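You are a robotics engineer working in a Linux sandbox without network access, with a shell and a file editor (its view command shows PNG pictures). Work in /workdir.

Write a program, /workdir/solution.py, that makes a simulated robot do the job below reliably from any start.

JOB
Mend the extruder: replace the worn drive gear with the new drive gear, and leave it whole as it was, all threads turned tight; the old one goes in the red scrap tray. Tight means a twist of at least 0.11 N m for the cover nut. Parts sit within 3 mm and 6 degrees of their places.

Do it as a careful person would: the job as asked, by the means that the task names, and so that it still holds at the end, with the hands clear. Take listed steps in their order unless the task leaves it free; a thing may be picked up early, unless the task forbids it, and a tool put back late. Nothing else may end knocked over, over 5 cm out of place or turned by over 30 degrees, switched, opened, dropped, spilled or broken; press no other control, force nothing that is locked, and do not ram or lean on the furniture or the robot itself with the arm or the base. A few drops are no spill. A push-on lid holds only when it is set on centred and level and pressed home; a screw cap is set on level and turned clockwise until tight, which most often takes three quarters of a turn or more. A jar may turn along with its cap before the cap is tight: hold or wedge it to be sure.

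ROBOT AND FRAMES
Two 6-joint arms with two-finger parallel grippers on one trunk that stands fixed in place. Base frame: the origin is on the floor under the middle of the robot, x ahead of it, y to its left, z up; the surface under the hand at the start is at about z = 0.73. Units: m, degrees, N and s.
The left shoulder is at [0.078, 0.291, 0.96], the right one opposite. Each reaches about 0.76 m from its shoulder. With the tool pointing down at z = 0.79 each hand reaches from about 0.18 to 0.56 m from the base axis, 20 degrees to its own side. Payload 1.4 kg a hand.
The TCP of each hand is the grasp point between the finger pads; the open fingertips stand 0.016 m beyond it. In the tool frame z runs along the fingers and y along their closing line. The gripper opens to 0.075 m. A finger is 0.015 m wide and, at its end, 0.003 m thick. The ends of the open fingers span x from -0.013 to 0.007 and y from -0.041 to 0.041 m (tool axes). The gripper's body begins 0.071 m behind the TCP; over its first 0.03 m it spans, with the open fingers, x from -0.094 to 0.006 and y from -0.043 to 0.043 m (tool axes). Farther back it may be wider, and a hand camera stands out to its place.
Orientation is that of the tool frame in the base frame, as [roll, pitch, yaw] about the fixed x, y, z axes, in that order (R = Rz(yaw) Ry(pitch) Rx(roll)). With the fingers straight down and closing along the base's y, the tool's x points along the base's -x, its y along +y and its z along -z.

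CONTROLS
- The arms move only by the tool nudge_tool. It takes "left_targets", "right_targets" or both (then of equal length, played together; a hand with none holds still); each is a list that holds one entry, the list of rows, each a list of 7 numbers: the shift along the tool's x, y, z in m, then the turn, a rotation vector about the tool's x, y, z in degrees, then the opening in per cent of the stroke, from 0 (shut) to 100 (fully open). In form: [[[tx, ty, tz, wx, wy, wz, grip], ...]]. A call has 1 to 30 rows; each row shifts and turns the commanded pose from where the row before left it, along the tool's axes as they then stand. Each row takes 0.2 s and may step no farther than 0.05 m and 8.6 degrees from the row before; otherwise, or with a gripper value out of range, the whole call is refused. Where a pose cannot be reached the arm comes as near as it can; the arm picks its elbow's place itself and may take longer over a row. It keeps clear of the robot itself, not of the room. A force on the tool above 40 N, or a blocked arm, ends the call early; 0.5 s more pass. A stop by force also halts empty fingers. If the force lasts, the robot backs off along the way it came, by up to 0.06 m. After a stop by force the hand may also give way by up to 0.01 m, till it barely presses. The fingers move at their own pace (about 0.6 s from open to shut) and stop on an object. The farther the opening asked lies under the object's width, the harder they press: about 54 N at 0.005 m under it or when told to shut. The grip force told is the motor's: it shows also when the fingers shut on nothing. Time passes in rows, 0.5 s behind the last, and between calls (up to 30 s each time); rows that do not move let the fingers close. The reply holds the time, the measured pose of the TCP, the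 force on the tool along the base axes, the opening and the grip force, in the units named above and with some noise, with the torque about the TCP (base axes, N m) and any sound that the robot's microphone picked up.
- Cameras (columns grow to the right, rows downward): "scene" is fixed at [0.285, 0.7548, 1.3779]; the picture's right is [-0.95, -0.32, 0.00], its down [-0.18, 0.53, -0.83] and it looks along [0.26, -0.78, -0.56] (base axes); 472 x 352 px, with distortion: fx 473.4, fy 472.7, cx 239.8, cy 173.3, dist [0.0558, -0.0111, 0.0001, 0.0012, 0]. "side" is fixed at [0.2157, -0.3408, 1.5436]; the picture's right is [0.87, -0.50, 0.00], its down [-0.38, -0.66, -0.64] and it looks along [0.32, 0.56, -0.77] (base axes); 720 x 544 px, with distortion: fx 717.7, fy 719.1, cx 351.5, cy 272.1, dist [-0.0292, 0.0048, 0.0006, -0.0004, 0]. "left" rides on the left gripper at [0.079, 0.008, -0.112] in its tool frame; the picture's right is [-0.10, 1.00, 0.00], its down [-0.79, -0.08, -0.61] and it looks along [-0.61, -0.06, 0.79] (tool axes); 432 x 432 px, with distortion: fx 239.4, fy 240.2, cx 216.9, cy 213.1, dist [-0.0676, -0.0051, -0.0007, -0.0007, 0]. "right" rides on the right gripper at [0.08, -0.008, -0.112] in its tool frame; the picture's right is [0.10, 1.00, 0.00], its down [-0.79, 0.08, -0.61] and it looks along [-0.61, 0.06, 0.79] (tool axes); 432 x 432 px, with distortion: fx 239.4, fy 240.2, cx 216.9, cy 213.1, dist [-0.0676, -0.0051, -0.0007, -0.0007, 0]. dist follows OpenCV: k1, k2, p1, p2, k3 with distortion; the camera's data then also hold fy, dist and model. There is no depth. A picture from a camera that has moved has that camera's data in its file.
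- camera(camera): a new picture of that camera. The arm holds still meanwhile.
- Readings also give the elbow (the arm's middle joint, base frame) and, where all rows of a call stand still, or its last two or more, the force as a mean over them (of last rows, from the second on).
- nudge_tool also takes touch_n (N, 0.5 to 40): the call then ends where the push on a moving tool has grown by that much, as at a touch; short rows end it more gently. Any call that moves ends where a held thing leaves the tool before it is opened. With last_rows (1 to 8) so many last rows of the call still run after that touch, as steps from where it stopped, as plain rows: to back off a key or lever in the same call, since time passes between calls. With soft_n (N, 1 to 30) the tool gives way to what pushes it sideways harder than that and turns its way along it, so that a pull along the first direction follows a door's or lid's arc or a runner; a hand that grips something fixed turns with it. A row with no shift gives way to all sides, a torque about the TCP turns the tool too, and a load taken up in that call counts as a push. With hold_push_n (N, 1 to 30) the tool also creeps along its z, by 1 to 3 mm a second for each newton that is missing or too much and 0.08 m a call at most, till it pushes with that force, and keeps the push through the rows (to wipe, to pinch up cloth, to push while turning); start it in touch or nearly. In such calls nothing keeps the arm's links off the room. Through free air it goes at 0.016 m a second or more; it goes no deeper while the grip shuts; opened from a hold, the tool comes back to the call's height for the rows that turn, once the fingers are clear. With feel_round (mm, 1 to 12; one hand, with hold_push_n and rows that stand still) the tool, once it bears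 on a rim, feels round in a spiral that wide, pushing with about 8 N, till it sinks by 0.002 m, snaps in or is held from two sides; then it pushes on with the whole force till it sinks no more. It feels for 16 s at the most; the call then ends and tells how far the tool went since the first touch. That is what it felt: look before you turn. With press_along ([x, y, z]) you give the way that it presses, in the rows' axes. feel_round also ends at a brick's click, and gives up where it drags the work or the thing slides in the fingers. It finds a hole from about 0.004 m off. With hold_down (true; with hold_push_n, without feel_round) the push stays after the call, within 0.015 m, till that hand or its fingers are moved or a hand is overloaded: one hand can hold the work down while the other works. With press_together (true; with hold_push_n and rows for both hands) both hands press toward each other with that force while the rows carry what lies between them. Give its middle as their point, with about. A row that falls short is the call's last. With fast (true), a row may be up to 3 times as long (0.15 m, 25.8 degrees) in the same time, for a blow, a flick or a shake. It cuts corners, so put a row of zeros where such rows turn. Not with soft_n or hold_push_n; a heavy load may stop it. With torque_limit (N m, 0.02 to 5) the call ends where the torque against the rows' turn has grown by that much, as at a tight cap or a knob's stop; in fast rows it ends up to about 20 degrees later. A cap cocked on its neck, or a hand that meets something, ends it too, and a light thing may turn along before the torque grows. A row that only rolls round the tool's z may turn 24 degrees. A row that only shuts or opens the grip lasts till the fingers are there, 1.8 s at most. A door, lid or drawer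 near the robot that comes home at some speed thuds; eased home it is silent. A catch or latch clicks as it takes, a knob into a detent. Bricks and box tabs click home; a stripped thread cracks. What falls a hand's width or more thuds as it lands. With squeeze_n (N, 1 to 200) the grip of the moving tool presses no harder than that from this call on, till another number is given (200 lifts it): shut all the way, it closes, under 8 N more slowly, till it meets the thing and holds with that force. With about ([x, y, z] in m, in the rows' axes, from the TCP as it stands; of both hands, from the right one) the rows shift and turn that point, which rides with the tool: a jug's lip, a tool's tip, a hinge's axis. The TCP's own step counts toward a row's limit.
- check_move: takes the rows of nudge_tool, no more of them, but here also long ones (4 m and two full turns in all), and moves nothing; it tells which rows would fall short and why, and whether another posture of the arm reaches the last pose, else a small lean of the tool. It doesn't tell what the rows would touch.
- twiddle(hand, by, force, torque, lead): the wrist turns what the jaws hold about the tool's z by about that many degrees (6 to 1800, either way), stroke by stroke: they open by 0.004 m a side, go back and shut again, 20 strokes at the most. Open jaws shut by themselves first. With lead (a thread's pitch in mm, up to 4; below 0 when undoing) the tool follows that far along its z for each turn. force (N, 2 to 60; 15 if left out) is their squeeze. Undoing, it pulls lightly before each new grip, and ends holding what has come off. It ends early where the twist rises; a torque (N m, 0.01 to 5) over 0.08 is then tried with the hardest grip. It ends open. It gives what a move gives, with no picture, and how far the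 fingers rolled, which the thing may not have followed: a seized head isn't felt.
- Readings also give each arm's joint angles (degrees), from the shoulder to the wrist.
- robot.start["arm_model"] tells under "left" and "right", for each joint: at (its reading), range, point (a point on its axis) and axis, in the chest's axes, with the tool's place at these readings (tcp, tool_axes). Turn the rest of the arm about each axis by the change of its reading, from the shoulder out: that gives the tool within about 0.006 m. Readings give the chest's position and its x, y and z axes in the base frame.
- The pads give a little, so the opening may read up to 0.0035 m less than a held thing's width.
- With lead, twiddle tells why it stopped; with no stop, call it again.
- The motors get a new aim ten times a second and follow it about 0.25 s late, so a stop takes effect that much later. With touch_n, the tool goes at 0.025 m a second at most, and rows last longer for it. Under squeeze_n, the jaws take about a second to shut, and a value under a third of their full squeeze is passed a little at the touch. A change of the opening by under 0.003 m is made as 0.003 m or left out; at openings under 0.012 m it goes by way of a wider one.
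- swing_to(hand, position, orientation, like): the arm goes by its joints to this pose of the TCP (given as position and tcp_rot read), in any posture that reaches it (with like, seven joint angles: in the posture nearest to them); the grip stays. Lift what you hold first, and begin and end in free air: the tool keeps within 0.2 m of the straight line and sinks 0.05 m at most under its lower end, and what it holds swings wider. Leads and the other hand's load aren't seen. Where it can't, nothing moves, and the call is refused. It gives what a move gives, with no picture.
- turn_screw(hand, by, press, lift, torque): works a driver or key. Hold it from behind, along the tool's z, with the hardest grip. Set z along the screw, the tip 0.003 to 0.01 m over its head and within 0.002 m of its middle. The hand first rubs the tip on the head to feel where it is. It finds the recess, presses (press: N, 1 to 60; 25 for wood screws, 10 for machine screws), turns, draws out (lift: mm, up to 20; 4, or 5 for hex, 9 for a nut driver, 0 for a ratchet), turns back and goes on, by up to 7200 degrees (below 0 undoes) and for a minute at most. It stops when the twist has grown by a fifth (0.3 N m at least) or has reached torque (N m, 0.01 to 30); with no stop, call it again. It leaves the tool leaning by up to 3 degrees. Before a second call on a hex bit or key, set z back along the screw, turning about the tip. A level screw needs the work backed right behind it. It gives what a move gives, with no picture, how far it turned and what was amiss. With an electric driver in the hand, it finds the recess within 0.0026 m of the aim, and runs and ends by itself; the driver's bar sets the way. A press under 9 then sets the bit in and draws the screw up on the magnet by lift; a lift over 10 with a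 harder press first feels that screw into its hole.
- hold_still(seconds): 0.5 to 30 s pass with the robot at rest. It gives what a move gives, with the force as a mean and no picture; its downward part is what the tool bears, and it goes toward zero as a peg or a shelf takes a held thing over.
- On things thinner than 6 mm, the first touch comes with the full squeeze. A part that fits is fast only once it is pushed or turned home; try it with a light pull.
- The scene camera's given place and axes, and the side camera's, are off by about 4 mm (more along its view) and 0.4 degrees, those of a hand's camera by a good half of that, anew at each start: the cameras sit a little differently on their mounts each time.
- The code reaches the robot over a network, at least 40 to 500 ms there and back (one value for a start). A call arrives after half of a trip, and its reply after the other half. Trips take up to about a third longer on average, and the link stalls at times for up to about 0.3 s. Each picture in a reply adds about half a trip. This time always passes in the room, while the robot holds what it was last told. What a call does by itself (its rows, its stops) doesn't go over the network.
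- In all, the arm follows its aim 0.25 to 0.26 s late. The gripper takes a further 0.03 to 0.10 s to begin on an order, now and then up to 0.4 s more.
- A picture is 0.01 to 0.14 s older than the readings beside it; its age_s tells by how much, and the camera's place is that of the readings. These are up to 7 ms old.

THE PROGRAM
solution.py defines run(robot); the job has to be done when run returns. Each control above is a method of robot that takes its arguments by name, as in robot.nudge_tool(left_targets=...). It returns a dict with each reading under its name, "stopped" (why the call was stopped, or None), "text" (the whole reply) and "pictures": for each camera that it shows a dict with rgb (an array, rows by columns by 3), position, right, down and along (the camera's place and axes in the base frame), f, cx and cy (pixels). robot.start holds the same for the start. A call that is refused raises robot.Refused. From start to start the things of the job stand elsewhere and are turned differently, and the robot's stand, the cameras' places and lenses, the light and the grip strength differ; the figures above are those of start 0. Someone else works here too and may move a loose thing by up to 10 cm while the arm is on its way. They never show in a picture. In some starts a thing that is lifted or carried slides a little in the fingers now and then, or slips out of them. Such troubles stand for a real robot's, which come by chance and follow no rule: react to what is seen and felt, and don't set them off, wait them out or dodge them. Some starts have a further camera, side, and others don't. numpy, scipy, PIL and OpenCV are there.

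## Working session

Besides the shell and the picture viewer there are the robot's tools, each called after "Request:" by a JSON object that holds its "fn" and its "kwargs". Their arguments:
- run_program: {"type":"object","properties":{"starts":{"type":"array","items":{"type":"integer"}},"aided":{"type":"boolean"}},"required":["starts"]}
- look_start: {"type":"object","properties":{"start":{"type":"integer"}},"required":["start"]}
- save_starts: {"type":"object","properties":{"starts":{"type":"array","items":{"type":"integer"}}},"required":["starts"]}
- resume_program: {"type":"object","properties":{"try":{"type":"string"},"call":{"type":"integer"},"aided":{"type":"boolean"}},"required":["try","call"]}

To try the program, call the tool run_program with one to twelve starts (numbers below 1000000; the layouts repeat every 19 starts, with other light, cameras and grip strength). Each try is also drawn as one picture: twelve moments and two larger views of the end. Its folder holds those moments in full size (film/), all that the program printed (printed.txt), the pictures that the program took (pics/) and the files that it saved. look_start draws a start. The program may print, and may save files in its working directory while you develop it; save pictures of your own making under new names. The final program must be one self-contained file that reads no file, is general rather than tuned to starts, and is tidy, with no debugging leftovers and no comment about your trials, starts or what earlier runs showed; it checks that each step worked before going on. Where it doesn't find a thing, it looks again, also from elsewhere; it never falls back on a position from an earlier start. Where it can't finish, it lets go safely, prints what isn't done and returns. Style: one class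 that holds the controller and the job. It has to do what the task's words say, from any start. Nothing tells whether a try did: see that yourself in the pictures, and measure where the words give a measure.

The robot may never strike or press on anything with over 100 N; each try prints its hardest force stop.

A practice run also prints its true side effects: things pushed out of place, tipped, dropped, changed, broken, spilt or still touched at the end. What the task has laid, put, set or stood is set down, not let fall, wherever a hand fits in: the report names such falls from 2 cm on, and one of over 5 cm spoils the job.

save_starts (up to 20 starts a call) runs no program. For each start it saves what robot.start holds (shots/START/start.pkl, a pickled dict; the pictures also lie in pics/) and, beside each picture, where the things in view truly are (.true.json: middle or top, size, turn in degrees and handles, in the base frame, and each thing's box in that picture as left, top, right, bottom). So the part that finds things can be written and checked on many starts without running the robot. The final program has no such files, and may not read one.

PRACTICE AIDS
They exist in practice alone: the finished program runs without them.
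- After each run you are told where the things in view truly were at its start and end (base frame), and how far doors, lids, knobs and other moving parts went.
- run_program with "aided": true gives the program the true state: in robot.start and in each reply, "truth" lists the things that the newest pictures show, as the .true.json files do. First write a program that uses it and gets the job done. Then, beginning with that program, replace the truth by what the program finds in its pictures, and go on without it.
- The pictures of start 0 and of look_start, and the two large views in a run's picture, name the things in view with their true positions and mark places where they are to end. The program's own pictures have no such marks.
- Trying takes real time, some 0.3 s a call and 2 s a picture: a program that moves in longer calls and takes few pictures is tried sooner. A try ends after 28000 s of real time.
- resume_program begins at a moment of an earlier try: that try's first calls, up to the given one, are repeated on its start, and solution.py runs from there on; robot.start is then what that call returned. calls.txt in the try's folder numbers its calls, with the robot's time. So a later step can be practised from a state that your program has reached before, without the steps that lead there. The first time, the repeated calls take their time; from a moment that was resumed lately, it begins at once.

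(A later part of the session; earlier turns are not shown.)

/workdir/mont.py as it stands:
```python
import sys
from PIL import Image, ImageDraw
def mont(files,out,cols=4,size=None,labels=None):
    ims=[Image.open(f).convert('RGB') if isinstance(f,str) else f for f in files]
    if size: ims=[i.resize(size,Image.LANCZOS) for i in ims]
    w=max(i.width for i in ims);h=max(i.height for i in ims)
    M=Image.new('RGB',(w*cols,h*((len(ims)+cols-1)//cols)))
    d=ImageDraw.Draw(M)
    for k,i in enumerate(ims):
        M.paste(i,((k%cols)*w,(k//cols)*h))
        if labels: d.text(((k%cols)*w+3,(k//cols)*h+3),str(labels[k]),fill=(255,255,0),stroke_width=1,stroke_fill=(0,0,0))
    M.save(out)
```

View /tmp/a.png

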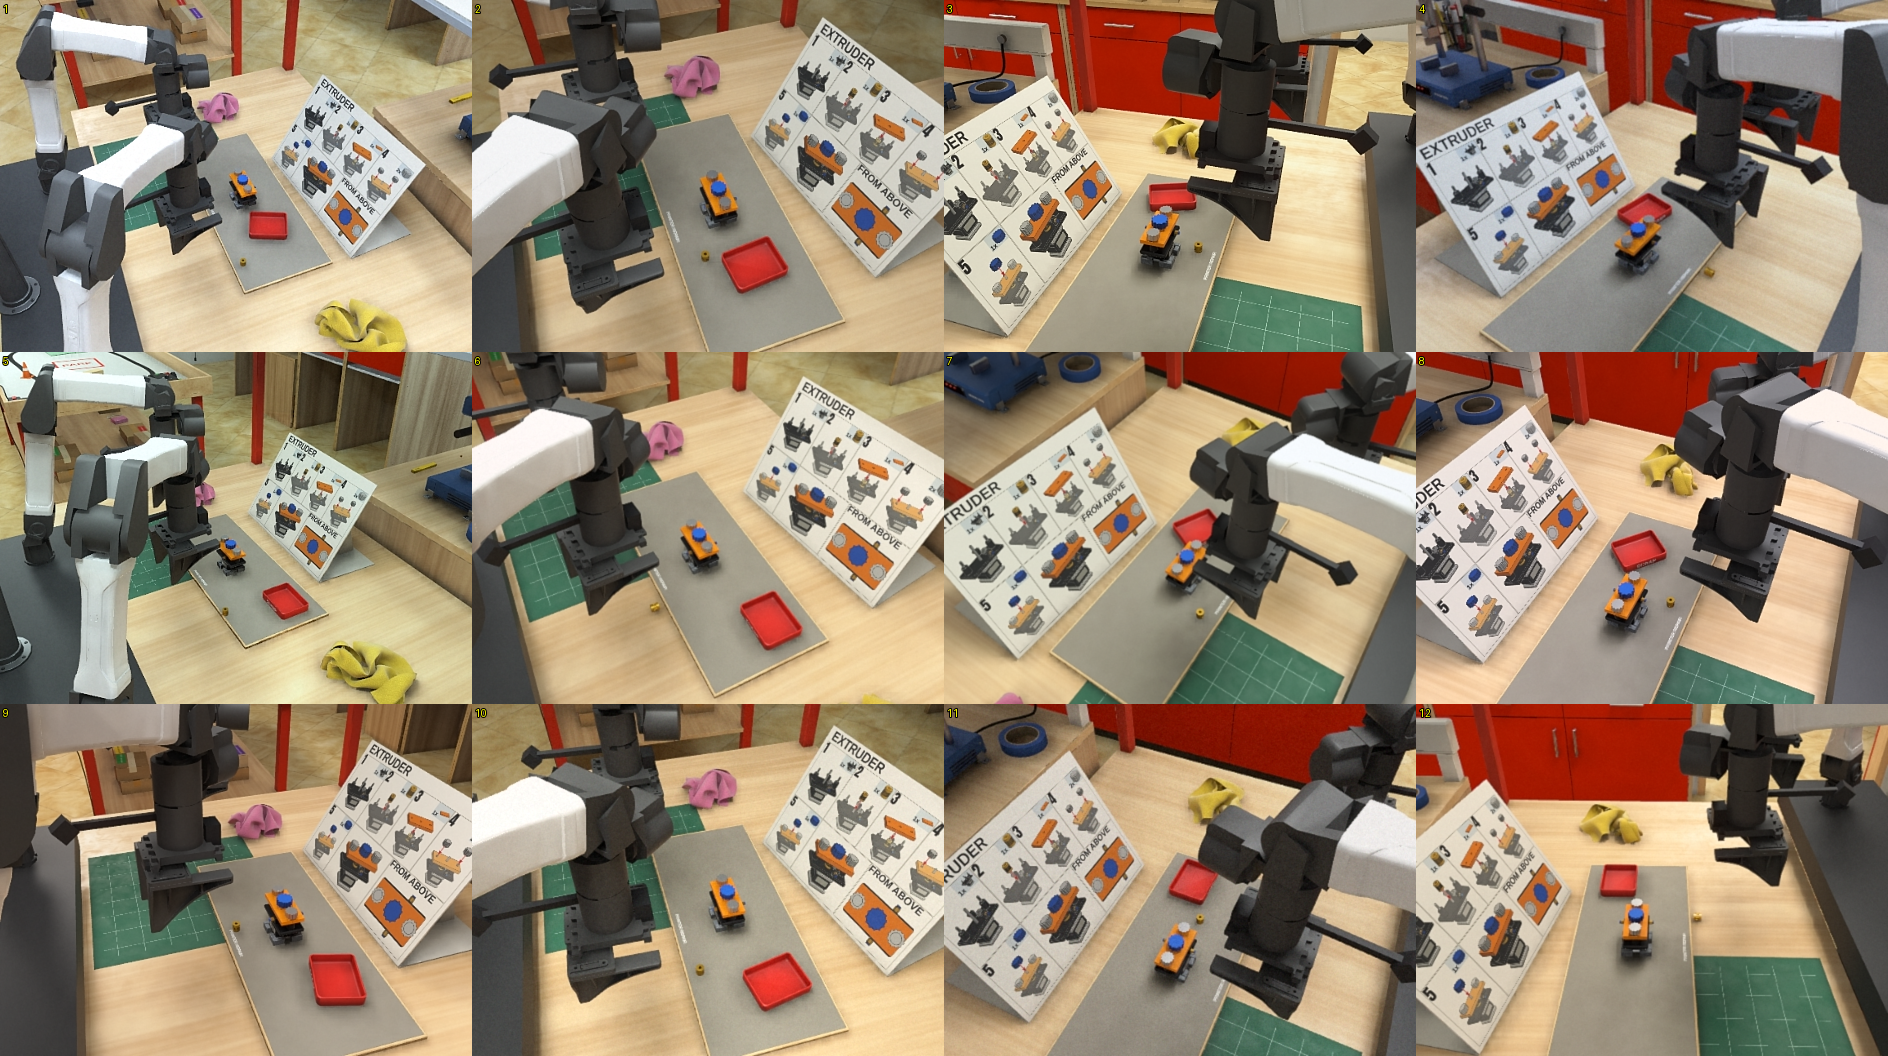

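View /tmp/b.png

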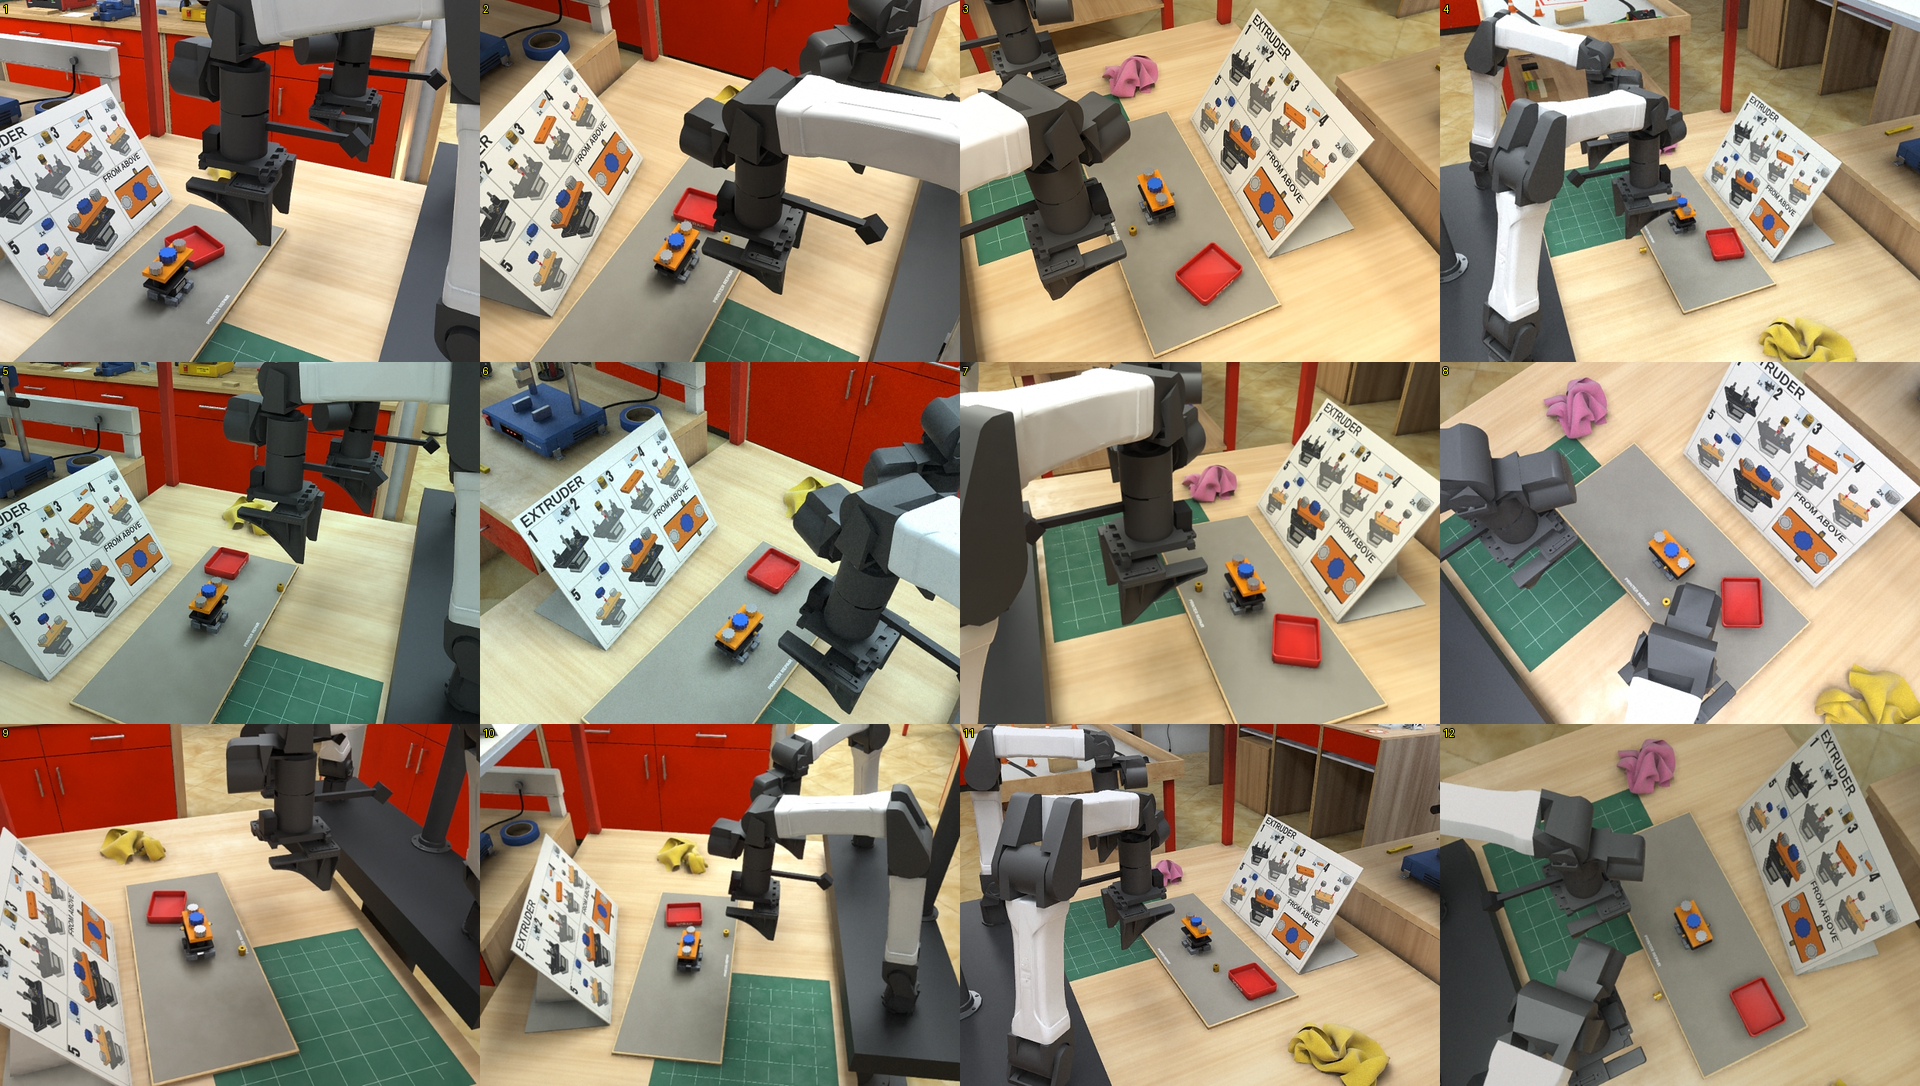

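View /tmp/c.png

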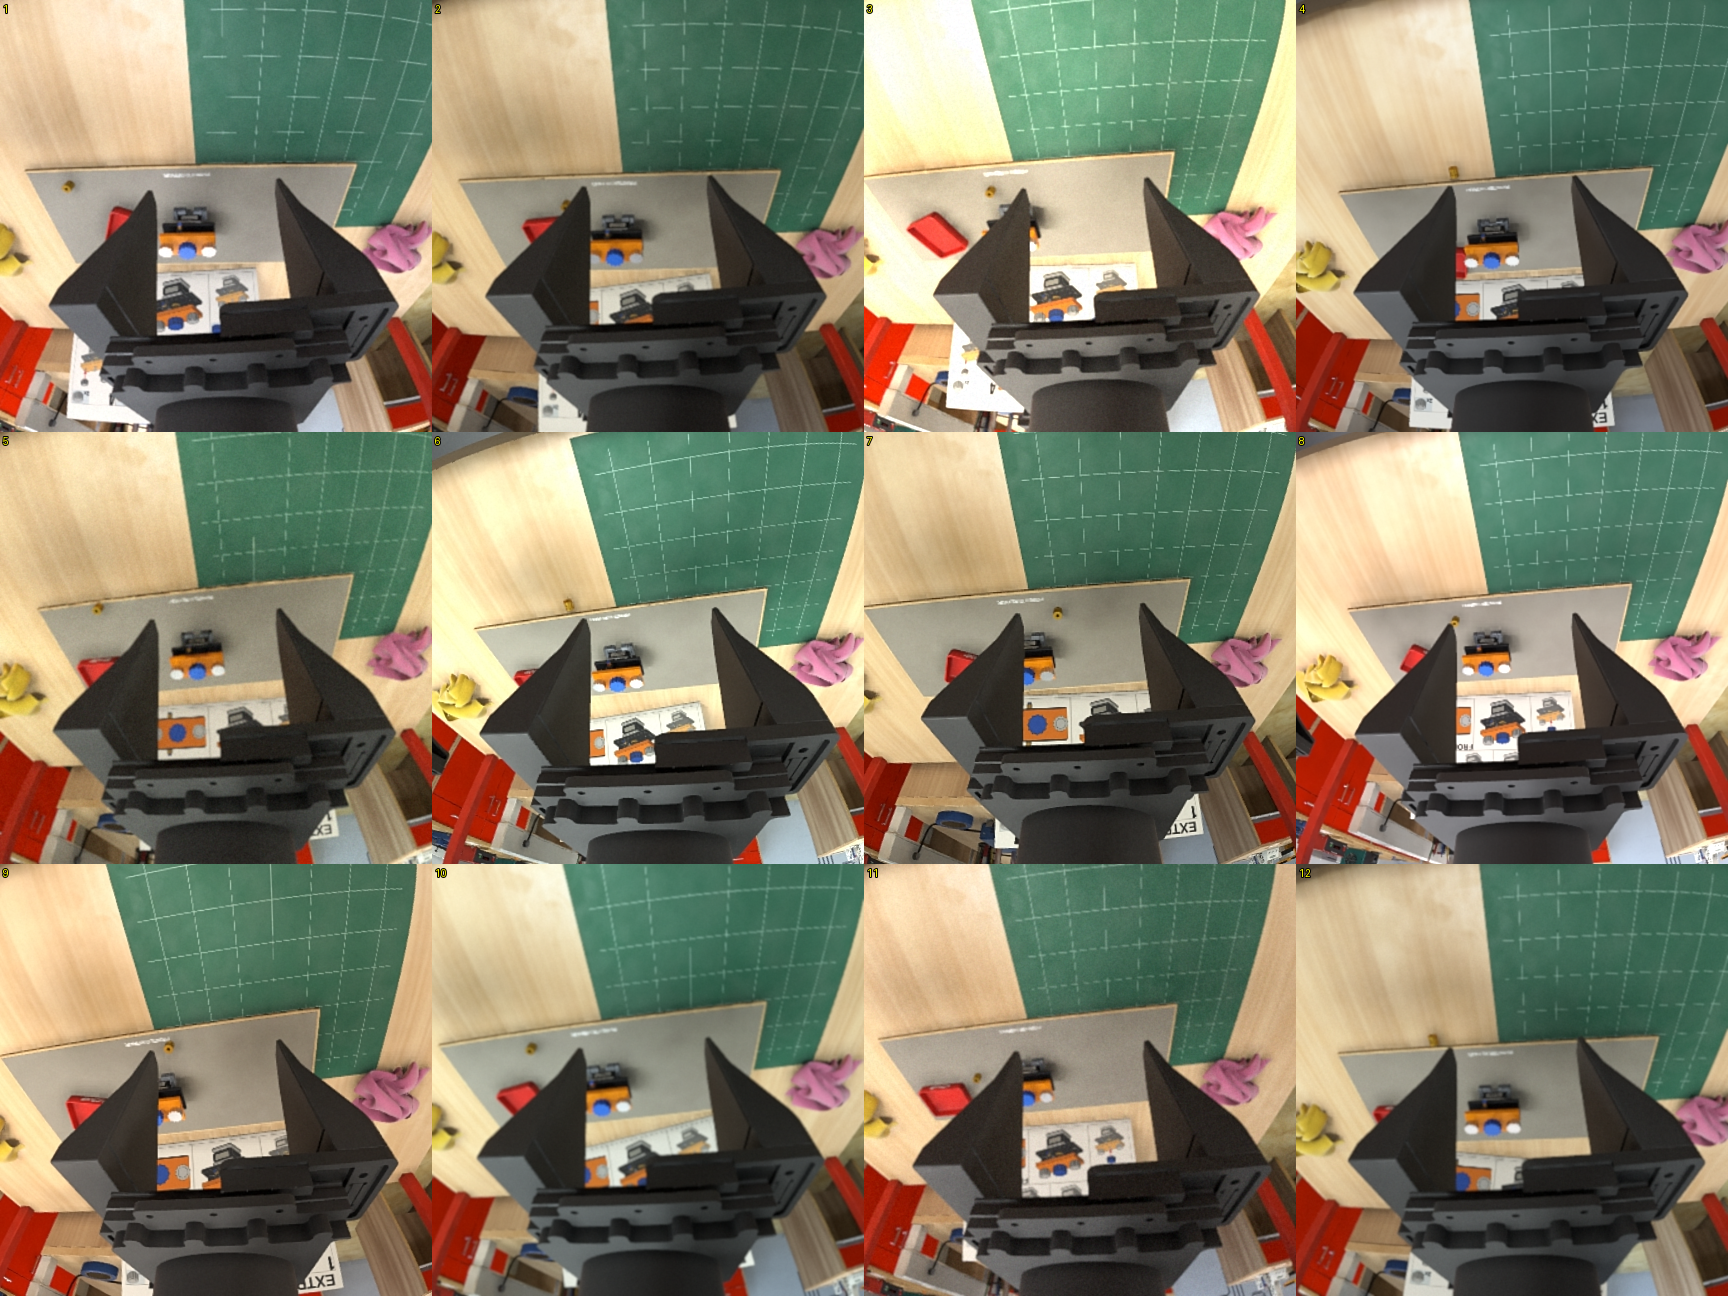

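```bash
cd /workdir; python3 -c "
import json
from PIL import Image
from mont import mont
ims=[];L=[]
for s in range(19):
    for c in ['side','left','right']:
        d=json.load(open(f'shots/{s}/pics/000_{c}.true.json'))
        for t in d['things']:
            if t['name']=='new drive gear':
                if c=='side': print(s,t)
                if s in (0,3,4,6,12,7):
                    b=t['box'];x=(b[0]+b[2])//2;y=(b[1]+b[3])//2
                    ims.append(Image.open(f'shots/{s}/pics/000_{c}.png').crop((x-25,y-25,x+25,y+25)));L.append(f'{s} {c}')
mont(ims,'/tmp/a.png',6,(250,250),L)
"
```

```text
0 {'name': 'new drive gear', 'centre': [0.47, -0.035, 0.747], 'size': [0.015, 0.015, 0.016], 'yaw': -105.0, 'tilt': 0, 'foot_top_z': [0.739, 0.755], 'box': [401, 441, 414, 458]}
1 {'name': 'new drive gear', 'centre': [0.443, -0.023, 0.747], 'size': [0.015, 0.015, 0.016], 'yaw': 61.0, 'tilt': 0, 'foot_top_z': [0.739, 0.755], 'box': [385, 361, 393, 369]}
2 {'name': 'new drive gear', 'centre': [0.468, 0.091, 0.747], 'size': [0.015, 0.015, 0.016], 'yaw': -175.0, 'tilt': 0, 'foot_top_z': [0.739, 0.755], 'box': [364, 353, 375, 367]}
3 {'name': 'new drive gear', 'centre': [0.462, 0.046, 0.747], 'size': [0.015, 0.015, 0.016], 'yaw': 175.0, 'tilt': 0, 'foot_top_z': [0.739, 0.755], 'box': [253, 338, 265, 355]}
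4 {'name': 'new drive gear', 'centre': [0.396, 0.028, 0.737], 'size': [0.015, 0.015, 0.016], 'yaw': -93.0, 'tilt': 90, 'foot_top_z': [0.727, 0.748], 'box': [299, 370, 310, 381]}
5 {'name': 'new drive gear', 'centre': [0.425, 0.019, 0.747], 'size': [0.015, 0.015, 0.016], 'yaw': -55.0, 'tilt': 0, 'foot_top_z': [0.739, 0.755], 'box': [415, 332, 426, 346]}
6 {'name': 'new drive gear', 'centre': [0.395, 0.014, 0.737], 'size': [0.015, 0.015, 0.016], 'yaw': 88.0, 'tilt': 90, 'foot_top_z': [0.728, 0.746]}Traceback (most recent call last):
  File "<string>", line 13, in <module>
    b=t['box'];x=(b[0]+b[2])//2;y=(b[1]+b[3])//2
      ~^^^^^^^
KeyError: 'box'
```

View /tmp/a.png

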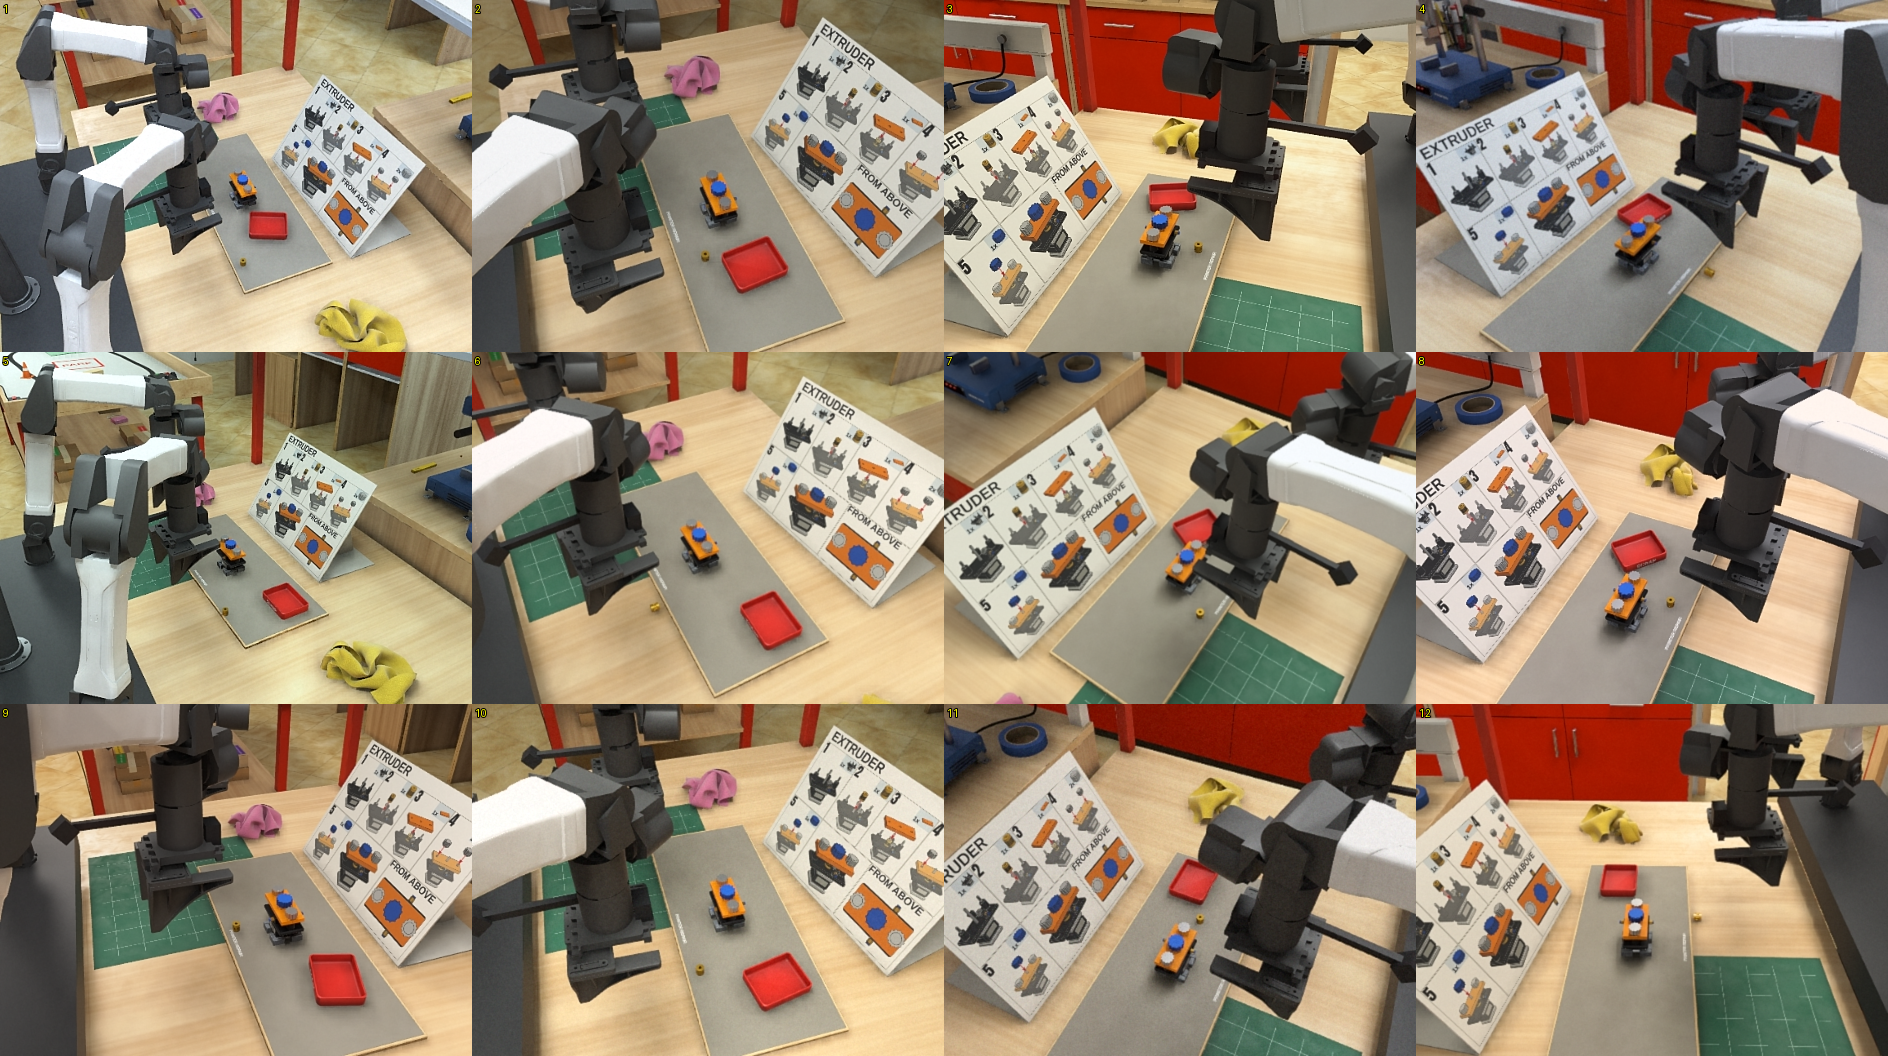

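```bash
cd /workdir; python3 -c "
import json
from PIL import Image
from mont import mont
ims=[];L=[]
for s in range(19):
    for c in ['side','left','right']:
        d=json.load(open(f'shots/{s}/pics/000_{c}.true.json'))
        for t in d['things']:
            if t['name']=='new drive gear':
                if c=='side' and t['tilt']: print(s,t)
                if s in (0,3,4,6,12,7) and 'box' in t:
                    b=t['box'];x=(b[0]+b[2])//2;y=(b[1]+b[3])//2
                    ims.append(Image.open(f'shots/{s}/pics/000_{c}.png').crop((x-25,y-25,x+25,y+25)));L.append(f'{s} {c}')
mont(ims,'/tmp/a.png',6,(200,200),L)
"
```

```text
4 {'name': 'new drive gear', 'centre': [0.396, 0.028, 0.737], 'size': [0.015, 0.015, 0.016], 'yaw': -93.0, 'tilt': 90, 'foot_top_z': [0.727, 0.748], 'box': [299, 370, 310, 381]}
6 {'name': 'new drive gear', 'centre': [0.395, 0.014, 0.737], 'size': [0.015, 0.015, 0.016], 'yaw': 88.0, 'tilt': 90, 'foot_top_z': [0.728, 0.746]}
12 {'name': 'new drive gear', 'centre': [0.401, -0.012, 0.737], 'size': [0.015, 0.015, 0.016], 'yaw': -90.0, 'tilt': 90, 'foot_top_z': [0.728, 0.746], 'box': [319, 401, 334, 416]}
```

View /tmp/a.png

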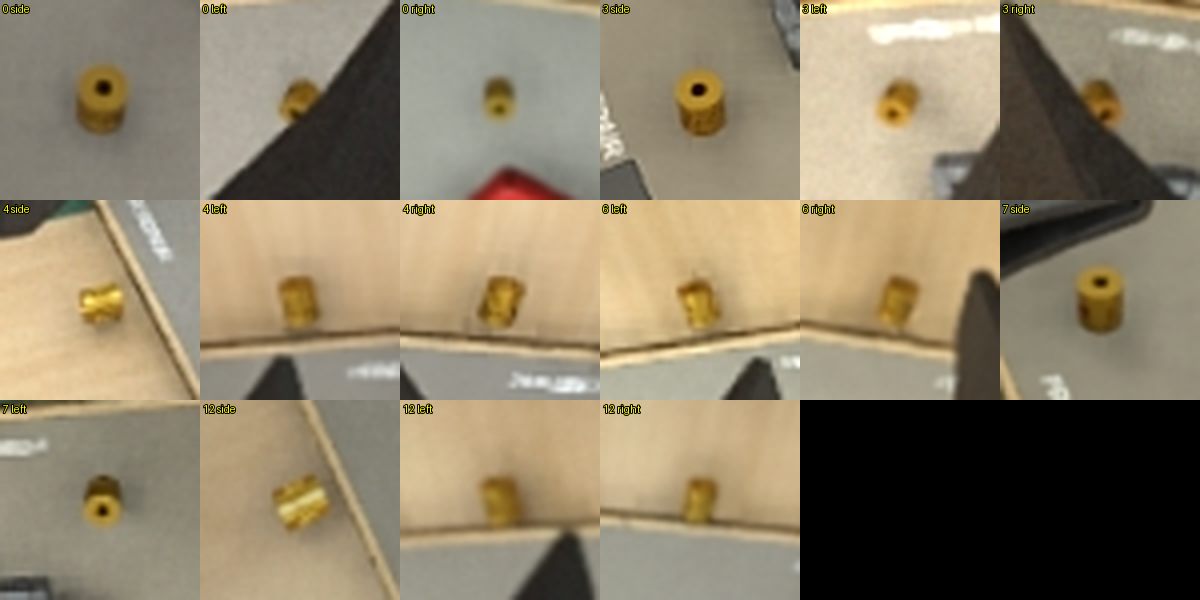

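```bash
cd /workdir; cat > kin.py <<'E'
import numpy as np, pickle
from scipy.spatial.transform import Rotation as Rot
J=[0,1,3,4,5,6]
def T_(R,p):
    T=np.eye(4);T[:3,:3]=R;T[:3,3]=p;return T
def rv(v): return Rot.from_rotvec(v).as_matrix()
def orth(R):
    u,_,v=np.linalg.svd(R);return u@v
class Arm:
    def __init__(s,start,side):
        m=start['arm_model'][side]
        C=T_(orth(np.array(start['chest axes']).T),start['chest position'])
        s.at=np.radians(np.array(m['at'])[J]); s.rng=np.radians(np.array(m['range'])[J])
        s.pt=np.array(m['point'])[J]@C[:3,:3].T+C[:3,3]
        a=np.array(m['axis'])[J]@C[:3,:3].T; s.ax=a/np.linalg.norm(a,axis=1)[:,None]
        s.T0=C@T_(orth(np.array(m['tool_axes']).T),m['tcp'])
    def fk(s,q,jac=False):
        T=np.eye(4);P=[];A=[]
        for i in range(6):
            P.append(T[:3,:3]@s.pt[i]+T[:3,3]);A.append(T[:3,:3]@s.ax[i])
            R=rv(s.ax[i]*(q[i]-s.at[i]));T=T@T_(R,s.pt[i]-R@s.pt[i])
        T=T@s.T0
        if not jac: return T
        A=np.array(A);P=np.array(P)
        return T,np.vstack([np.cross(A,T[:3,3]-P).T,A.T])
    def ik(s,T,q0=None):
        q=(s.at if q0 is None else q0).copy()
        for it in range(100):
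            F,Jm=s.fk(q,True)
            e=np.r_[T[:3,3]-F[:3,3],Rot.from_matrix(T[:3,:3]@F[:3,:3].T).as_rotvec()]
            if np.abs(e).max()<1e-6: break
            dq=np.linalg.solve(Jm.T@Jm+1e-5*np.eye(6),Jm.T@e)
            dq*=min(1,0.3/np.abs(dq).max())
            q=np.clip(q+dq,s.rng[:,0],s.rng[:,1])
        return q,np.abs(e).max()
def pose(p,yaw=0,tilt=0):
    "yaw: heading of the tool's -x; tilt: fingers lean toward that heading"
    R=rv([0,0,np.radians(yaw)])@rv([0,-np.radians(tilt),0])@np.diag([-1.,1,-1])
    return T_(R,p)
E
python3 -c "
from kin import *
np.set_printoptions(precision=1,suppress=True,linewidth=200)
d=pickle.load(open('shots/0/start.pkl','rb'))
A=Arm(d,'left')
print(pose([0,0,0],0,30)[:3,:3])
for y in (0.045,0.13,0.215):
  for z in (0.82,0.86):
    print('y',y,'z',z)
    for tilt in (0,10,20,30,40):
        o=[]
        for yaw in (-135,-120,-90,-60,-30,0,30,60,75,90,105):
            q,e=A.ik(pose([0.525,y,z],yaw,tilt))
            o.append('%4d'%np.degrees(q[2]) if e<1e-4 else '   -')
        print('  tilt',tilt,''.join(o))
"

```

```text
[[-0.9  0.   0.5]
 [ 0.   1.   0. ]
 [-0.5  0.  -0.9]]
y 0.045 z 0.82
  tilt 0   32   -   -   -   -   -   -   -  29  42   -
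  tilt 10    -   -   -   -   -   -   -   -   -   -   -
  tilt 20    -   -  40  53  56  53  42   -   -   -   -
  tilt 30    -   -  55  72  77  73  57   -   -   -   -
  tilt 40    -   -  64  86  93  87  67   -   -   -   -
y 0.045 z 0.86
  tilt 0    -   -   -   -   -   -   -   -   -  31   -
  tilt 10    -   -   -   -   -   -   -   -   -   -   -
  tilt 20    -   -  29  45  50  46  31   -   -   -   -
  tilt 30    -   -  48  67  73  68  51   -   -   -   -
  tilt 40    -   -  60  83  90  84  63   -   -   -   -
y 0.13 z 0.82
  tilt 0   63  56  40   -   -   -  24  47  54  61   -
  tilt 10   53  53  52  52  51  52  52  52  53  53   -
  tilt 20   38  46  60  69  74  73  67  56  49  41   -
  tilt 30    -  37  67  83  90  89  79  59  43   -   -
  tilt 40    -   -  71  94 104 102  88  60  33   -   -
y 0.13 z 0.86
  tilt 0   57  50  29   -   -   -   -  38  48  55   -
  tilt 10   45  45  45  44  44  44  44  45  45  45   -
  tilt 20    -  38  54  64  69  68  62  50  41   -   -
  tilt 30    -   -  61  79  86  85  74  53  34   -   -
  tilt 40    -   -  67  91 101  99  85  54   -   -   -
y 0.215 z 0.82
  tilt 0    -  72  60  48  38  36  45  57  63  68  73
  tilt 10    -  65  65  64  64  64  64  65  65  65  65
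  tilt 20    -  57  68  77  82  83  79  71  66  61   -
  tilt 30    -  45  70  87  96  98  91  76  66  54   -
  tilt 40    -   -  71  96 109 110 101  80  65  44   -
y 0.215 z 0.86
  tilt 0    -  67  54  40  24   -  35  50  57  63  69
  tilt 10    -  60  59  59  59  59  59  59  59  59  60
  tilt 20    -  50  63  72  77  78  74  66  60  54   -
  tilt 30    -   -  65  83  92  94  87  72  61  47   -
  tilt 40    -   -  66  92 105 107  98  76  60   -   -
```

```bash
cd /workdir; cat > dev.py <<'E'
import numpy as np, pickle, time
from kin import *
np.set_printoptions(precision=4,suppress=True,linewidth=200)
def meas(r,h):
    return T_(Rot.from_euler('xyz',r[h+'_tcp_rot'],degrees=True).as_matrix(),r[h+'_position'])
def rotv(R): return np.degrees(Rot.from_matrix(R).as_rotvec())
class Dev:
    def __init__(s,robot,cmd=None,grip=None):
        s.r=robot;s.last=robot.start;s.log=[('start',None,robot.start)]
        s.cmd=cmd or {h:meas(robot.start,h) for h in('left','right')}
        s.grip=grip or {'left':100,'right':100}
    def rows(s,h,Ts,grip=None,step=0.03,ang=7):
        A=s.cmd[h];out=[]
        if grip is not None: s.grip[h]=grip
        for T in Ts:
            w=Rot.from_matrix(A[:3,:3].T@T[:3,:3]).as_rotvec()
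            n=max(1,int(np.ceil(max(np.linalg.norm(T[:3,3]-A[:3,3])/step,np.degrees(np.linalg.norm(w))/ang)-1e-9)))
            P=A
            for k in range(1,n+1):
                Q=T_(A[:3,:3]@rv(w*k/n),A[:3,3]+(T[:3,3]-A[:3,3])*k/n)
                D=np.linalg.inv(P)@Q
                out.append([*map(float,D[:3,3]),*map(float,rotv(D[:3,:3])),float(s.grip[h])]);P=Q
            A=T
        s.cmd[h]=A
        return out
    def go(s,h,Ts,grip=None,step=0.03,ang=7,still=0,say=True,**kw):
        if isinstance(Ts,np.ndarray): Ts=[Ts]
        rows=s.rows(h,Ts,grip,step,ang)+[[0,0,0,0,0,0,float(s.grip[h])]]*still
        for i in range(0,len(rows),30):
            r=s.r.nudge_tool(**{h+'_targets':[rows[i:i+30]]},**kw)
            s.last=r;s.log.append(('go',{k:v.copy() for k,v in s.cmd.items()},r))
            if r['stopped']: break
        if say: s.say(h)
        return r
    def say(s,h):
        r=s.last;M=meas(r,h);C=s.cmd[h]
        print(len(s.log)-1,'t%.1f'%r['clock'],h[0],'p',np.round(M[:3,3]*1e3,1),'e',np.round((M[:3,3]-C[:3,3])*1e3,1),np.round(rotv(M[:3,:3]@C[:3,:3].T),1),'F',r[h+'_ft_force'],'M',r[h+'_moment'],'w',r[h+'_width'],r[h+'_gripper_force'],r['stopped'] or '')
    def pic(s,c):
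        r=s.r.camera(camera=c);s.log.append(('pic',{k:v.copy() for k,v in s.cmd.items()},r));return r['pictures'][c]
    def save(s):
        pickle.dump(s.log,open('log.pkl','wb'))
        pickle.dump((s.cmd,s.grip),open('state.pkl','wb'))
E
cat > solution.py <<'E'
import sys,os,time; sys.path.insert(0,'/workdir')
from dev import *
def run(robot):
    print(os.getcwd(), time.time())
    d=Dev(robot)
    y=0.13
    r=d.go('left',pose([0.44,y,0.90],0,30)); print(r['text']); print(r.keys(), r['pictures'].keys())
    r=robot.camera(camera='left'); print(r['text'], r.keys())
    d.pic('left')
    for p,yaw,t in [([0.49,y,0.87],0,30),([0.51,y,0.86],-30,30),([0.525,y,0.86],-60,30),([0.525,y,0.86],-90,30),([0.525,y,0.86],-90,15),([0.525,y,0.86],30,30),([0.46,y,0.80],0,45)]:
        d.go('left',pose(p,yaw,t)); d.pic('left')
    d.go('left',pose([0.44,y+0.05,0.90],0,30))
    d.go('right',pose([0.43,-0.06,0.88],50,30)); d.pic('right')
    d.go('right',pose([0.47,-0.035,0.80],30,30)); d.pic('right')
    print(time.time())
    d.save()
E
```

```text
(no output)
```

Request:
{"fn": "run_program", "kwargs": {"starts": [0], "aided": true}}

```text
start 0: the program ran to its end; ended at 28 s after 22 calls; force stops 0; side effects: none; picture: runs/002_start0/film.png
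truly, at the start (base frame, m): new drive gear middle [0.47, -0.035, 0.747], turned -105.0 degrees; extruder cover middle [0.525, 0.13, 0.804], turned -90.0 degrees; cover nut middle [0.525, 0.165, 0.815], turned -90.0 degrees; cover nut middle [0.525, 0.095, 0.815], turned -90.0 degrees; feed wheel middle [0.525, 0.13, 0.819], turned -90.0 degrees; red scrap tray top [0.577, -0.01, 0.743], turned 153.0 degrees; extruder body middle [0.525, 0.13, 0.78], turned -90.0 degrees; printer repair board middle [0.535, 0.13, 0.741], turned -90.0 degrees; scrap tray middle [0.577, -0.01, 0.75], turned 153.0 degrees
truly, at the end (base frame, m): new drive gear middle [0.47, -0.035, 0.747], turned -105.0 degrees; extruder cover middle [0.525, 0.13, 0.804], turned -91.0 degrees; cover nut middle [0.526, 0.165, 0.815], turned -91.0 degrees; cover nut middle [0.525, 0.095, 0.815], turned -91.0 degrees; feed wheel middle [0.525, 0.13, 0.819], turned -91.0 degrees; worn drive gear middle [0.525, 0.13, 0.791], turned -91.0 degrees; red scrap tray top [0.577, -0.01, 0.743], turned 152.0 degrees; scrap tray middle [0.577, -0.01, 0.75], turned 152.0 degrees; extruder body middle [0.525, 0.13, 0.78], turned -91.0 degrees; printer repair board middle [0.535, 0.13, 0.741], turned -90.0 degrees; yellow bench cloth middle [0.606, -0.333, 0.749], its own corners [[0.542, -0.266, 0.739], [0.591, -0.337, 0.73], [0.579, -0.379, 0.742], [0.66, -0.262, 0.731]], 25% lying open; extruder leaflet middle [0.806, 0.156, 0.863], turned -94.0 degrees; pink screen cloth middle [0.605, 0.563, 0.751], its own corners [[0.566, 0.651, 0.732], [0.589, 0.56, 0.731], [0.641, 0.497, 0.731], [0.622, 0.595, 0.78]], 20% lying open
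 w 0.075 0.0 
clock: 1.9
left_position: [0.4401, 0.1299, 0.902]
left_tcp_rot: [-179.5, 30.1, -179.5]
left_ft_force: [0.3, 0.0, 0.4]
left_moment: [0.0, 0.03, 0.01]
left_width: 0.075
left_gripper_force: 0.0
left_joint angles: [26.8, 17.8, 0.0, 103.9, 30.8, 102.8, 24.0]
left_elbow: [0.1501, 0.2552, 1.2111]
right_position: [0.2606, -0.0808, 1.0033]
right_tcp_rot: [179.6, 0.0, -180.0]
right_ft_force: [0.0, -0.6, 0.0]
right_moment: [-0.03, 0.0, 0.02]
right_width: 0.075
right_gripper_force: 0.0
right_joint angles: [41.8, 12.3, 0.0, 85.6, 81.7, 89.7, 41.7]
right_elbow: [0.1171, -0.249, 1.2181]
left joints allow a turn about the tool's z of: [150.0, -90.0]
chest position: [-0.0, -0.0001, 0.9602]
chest axes: [[1.0, 0.0, 0.0], [0.0, 1.0, 0.0], [0.0, 0.0, 1.0]]
dict_keys(['stopped', 'text', 'clock', 'left_position', 'left_tcp_rot', 'left_ft_force', 'left_moment', 'left_width', 'left_gripper_force', 'left_joint angles', 'left_elbow', 'right_position', 'right_tcp_rot', 'right_ft_force', 'right_moment', 'right_width', 'right_gripper_force', 'right_joint angles', 'right_elbow', "left joints allow a turn about the tool's z of", 'chest position', 'chest axes', 'truth', 'pictures']) dict_keys([])
taken dict_keys(['stopped', 'text', 'taken', 'truth', 'pictures'])
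3 t4.2 l p [488.  131.4 871.3] e [-2.   1.4  1.3] [-0.   0.1  0.2] F [-3.0, 0.5, 0.4] M [0.02, 0.0, 0.02] w 0.075 0.1 
5 t6.5 l p [509.6 128.1 861.3] e [-0.4 -1.9  1.3] [ 0.  -0.1 -0. ] F [-2.8, 1.3, -0.2] M [-0.04, -0.02, 0.05] w 0.075 0.1 
7 t8.8 l p [524.9 129.7 861.3] e [-0.1 -0.3  1.3] [-0.  -0.3  0.4] F [-1.6, -0.3, 0.0] M [0.03, 0.0, 0.04] w 0.075 0.0 
9 t11.2 l p [525.  129.1 861.7] e [ 0.  -0.9  1.7] [-0.  -0.2 -0.1] F [-4.7, 0.1, 0.3] M [0.05, -0.02, 0.01] w 0.075 0.2 
11 t13.2 l p [525.6 130.4 861.9] e [0.6 0.4 1.9] [-0.3 -0.4 -0.4] F [2.4, -0.9, -0.4] M [-0.03, 0.0, -0.01] w 0.075 0.0 
13 t18.1 l p [525.4 130.8 860.8] e [0.4 0.8 0.8] [-0.1 -0.2 -0.1] F [-3.0, 2.3, -0.6] M [-0.05, -0.02, -0.08] w 0.075 0.0 
15 t20.4 l p [461.2 132.  797.9] e [ 1.2  2.  -2.1] [0.2 0.4 0.3] F [2.0, -0.9, 0.1] M [0.04, 0.06, 0.04] w 0.075 0.1 
17 t22.6 l p [439.2 180.6 896.9] e [-0.8  0.6 -3.1] [0.3 0.5 0.2] F [-2.0, 0.9, -1.3] M [-0.01, -0.05, -0.04] w 0.075 0.2 
18 t25.2 r p [429.6 -58.7 882.8] e [-0.4  1.3  2.8] [ 0.3 -0.5 -0.2] F [-2.8, -1.5, 0.8] M [0.0, -0.02, -0.07] w 0.075 0.0 
20 t27.4 r p [468.5 -35.3 801.9] e [-1.5 -0.3  1.9] [ 0.1 -0.1  0.2] F [-2.9, -2.3, 0.1] M [0.03, -0.04, 0.05] w 0.075 0.1 
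1798059873.872243
```

```bash
cd /workdir; ls runs/002_start0 runs/002_start0/*/ ; head -3 runs/002_start0/printed.txt; cat runs/002_start0/calls.txt | cut -c1-200 | head -8; python3 -c "
from mont import mont
import glob
f=sorted(glob.glob('runs/002_start0/pics/*.png'))
f=[x for x in f if '000_' not in x][1:]
mont(f,'/tmp/a.png',4,labels=[x.split('/')[-1] for x in f])"
```

```text
runs/002_start0:
calls.txt
film
film.png
log.pkl
pics
printed.txt
solution.py
state.pkl

runs/002_start0/film/:
00_0s.png
01_0s.png
02_6s.png
03_6s.png
04_12s.png
05_12s.png
06_18s.png
07_18s.png
08_25s.png
09_25s.png
10_28s.png
11_28s.png

runs/002_start0/pics/:
000_left.json
000_left.png
000_right.json
000_right.png
000_scene.json
000_scene.png
000_side.json
000_side.png
002_left.json
002_left.png
003_left.json
003_left.png
005_left.json
005_left.png
008_left.json
008_left.png
010_left.json
010_left.png
012_left.json
012_left.png
015_left.json
015_left.png
018_left.json
018_left.png
020_left.json
020_left.png
024_right.json
024_right.png
026_right.json
026_right.png
/workdir/runs/002_start0 1798059835.3441176
1 t1.9 l p [440.1 129.9 902. ] e [ 0.1 -0.1  2. ] [-0.4 -0.1  0.2] F [0.3, 0.0, 0.4] M [0.0, 0.03, 0.01] w 0.075 0.0 
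clock: 1.9
1 1.9 s nudge_tool
2 2.2 s camera
3 2.7 s camera
4 4.2 s nudge_tool
5 4.5 s camera
6 6.5 s nudge_tool
7 6.8 s camera
8 8.8 s nudge_tool
```

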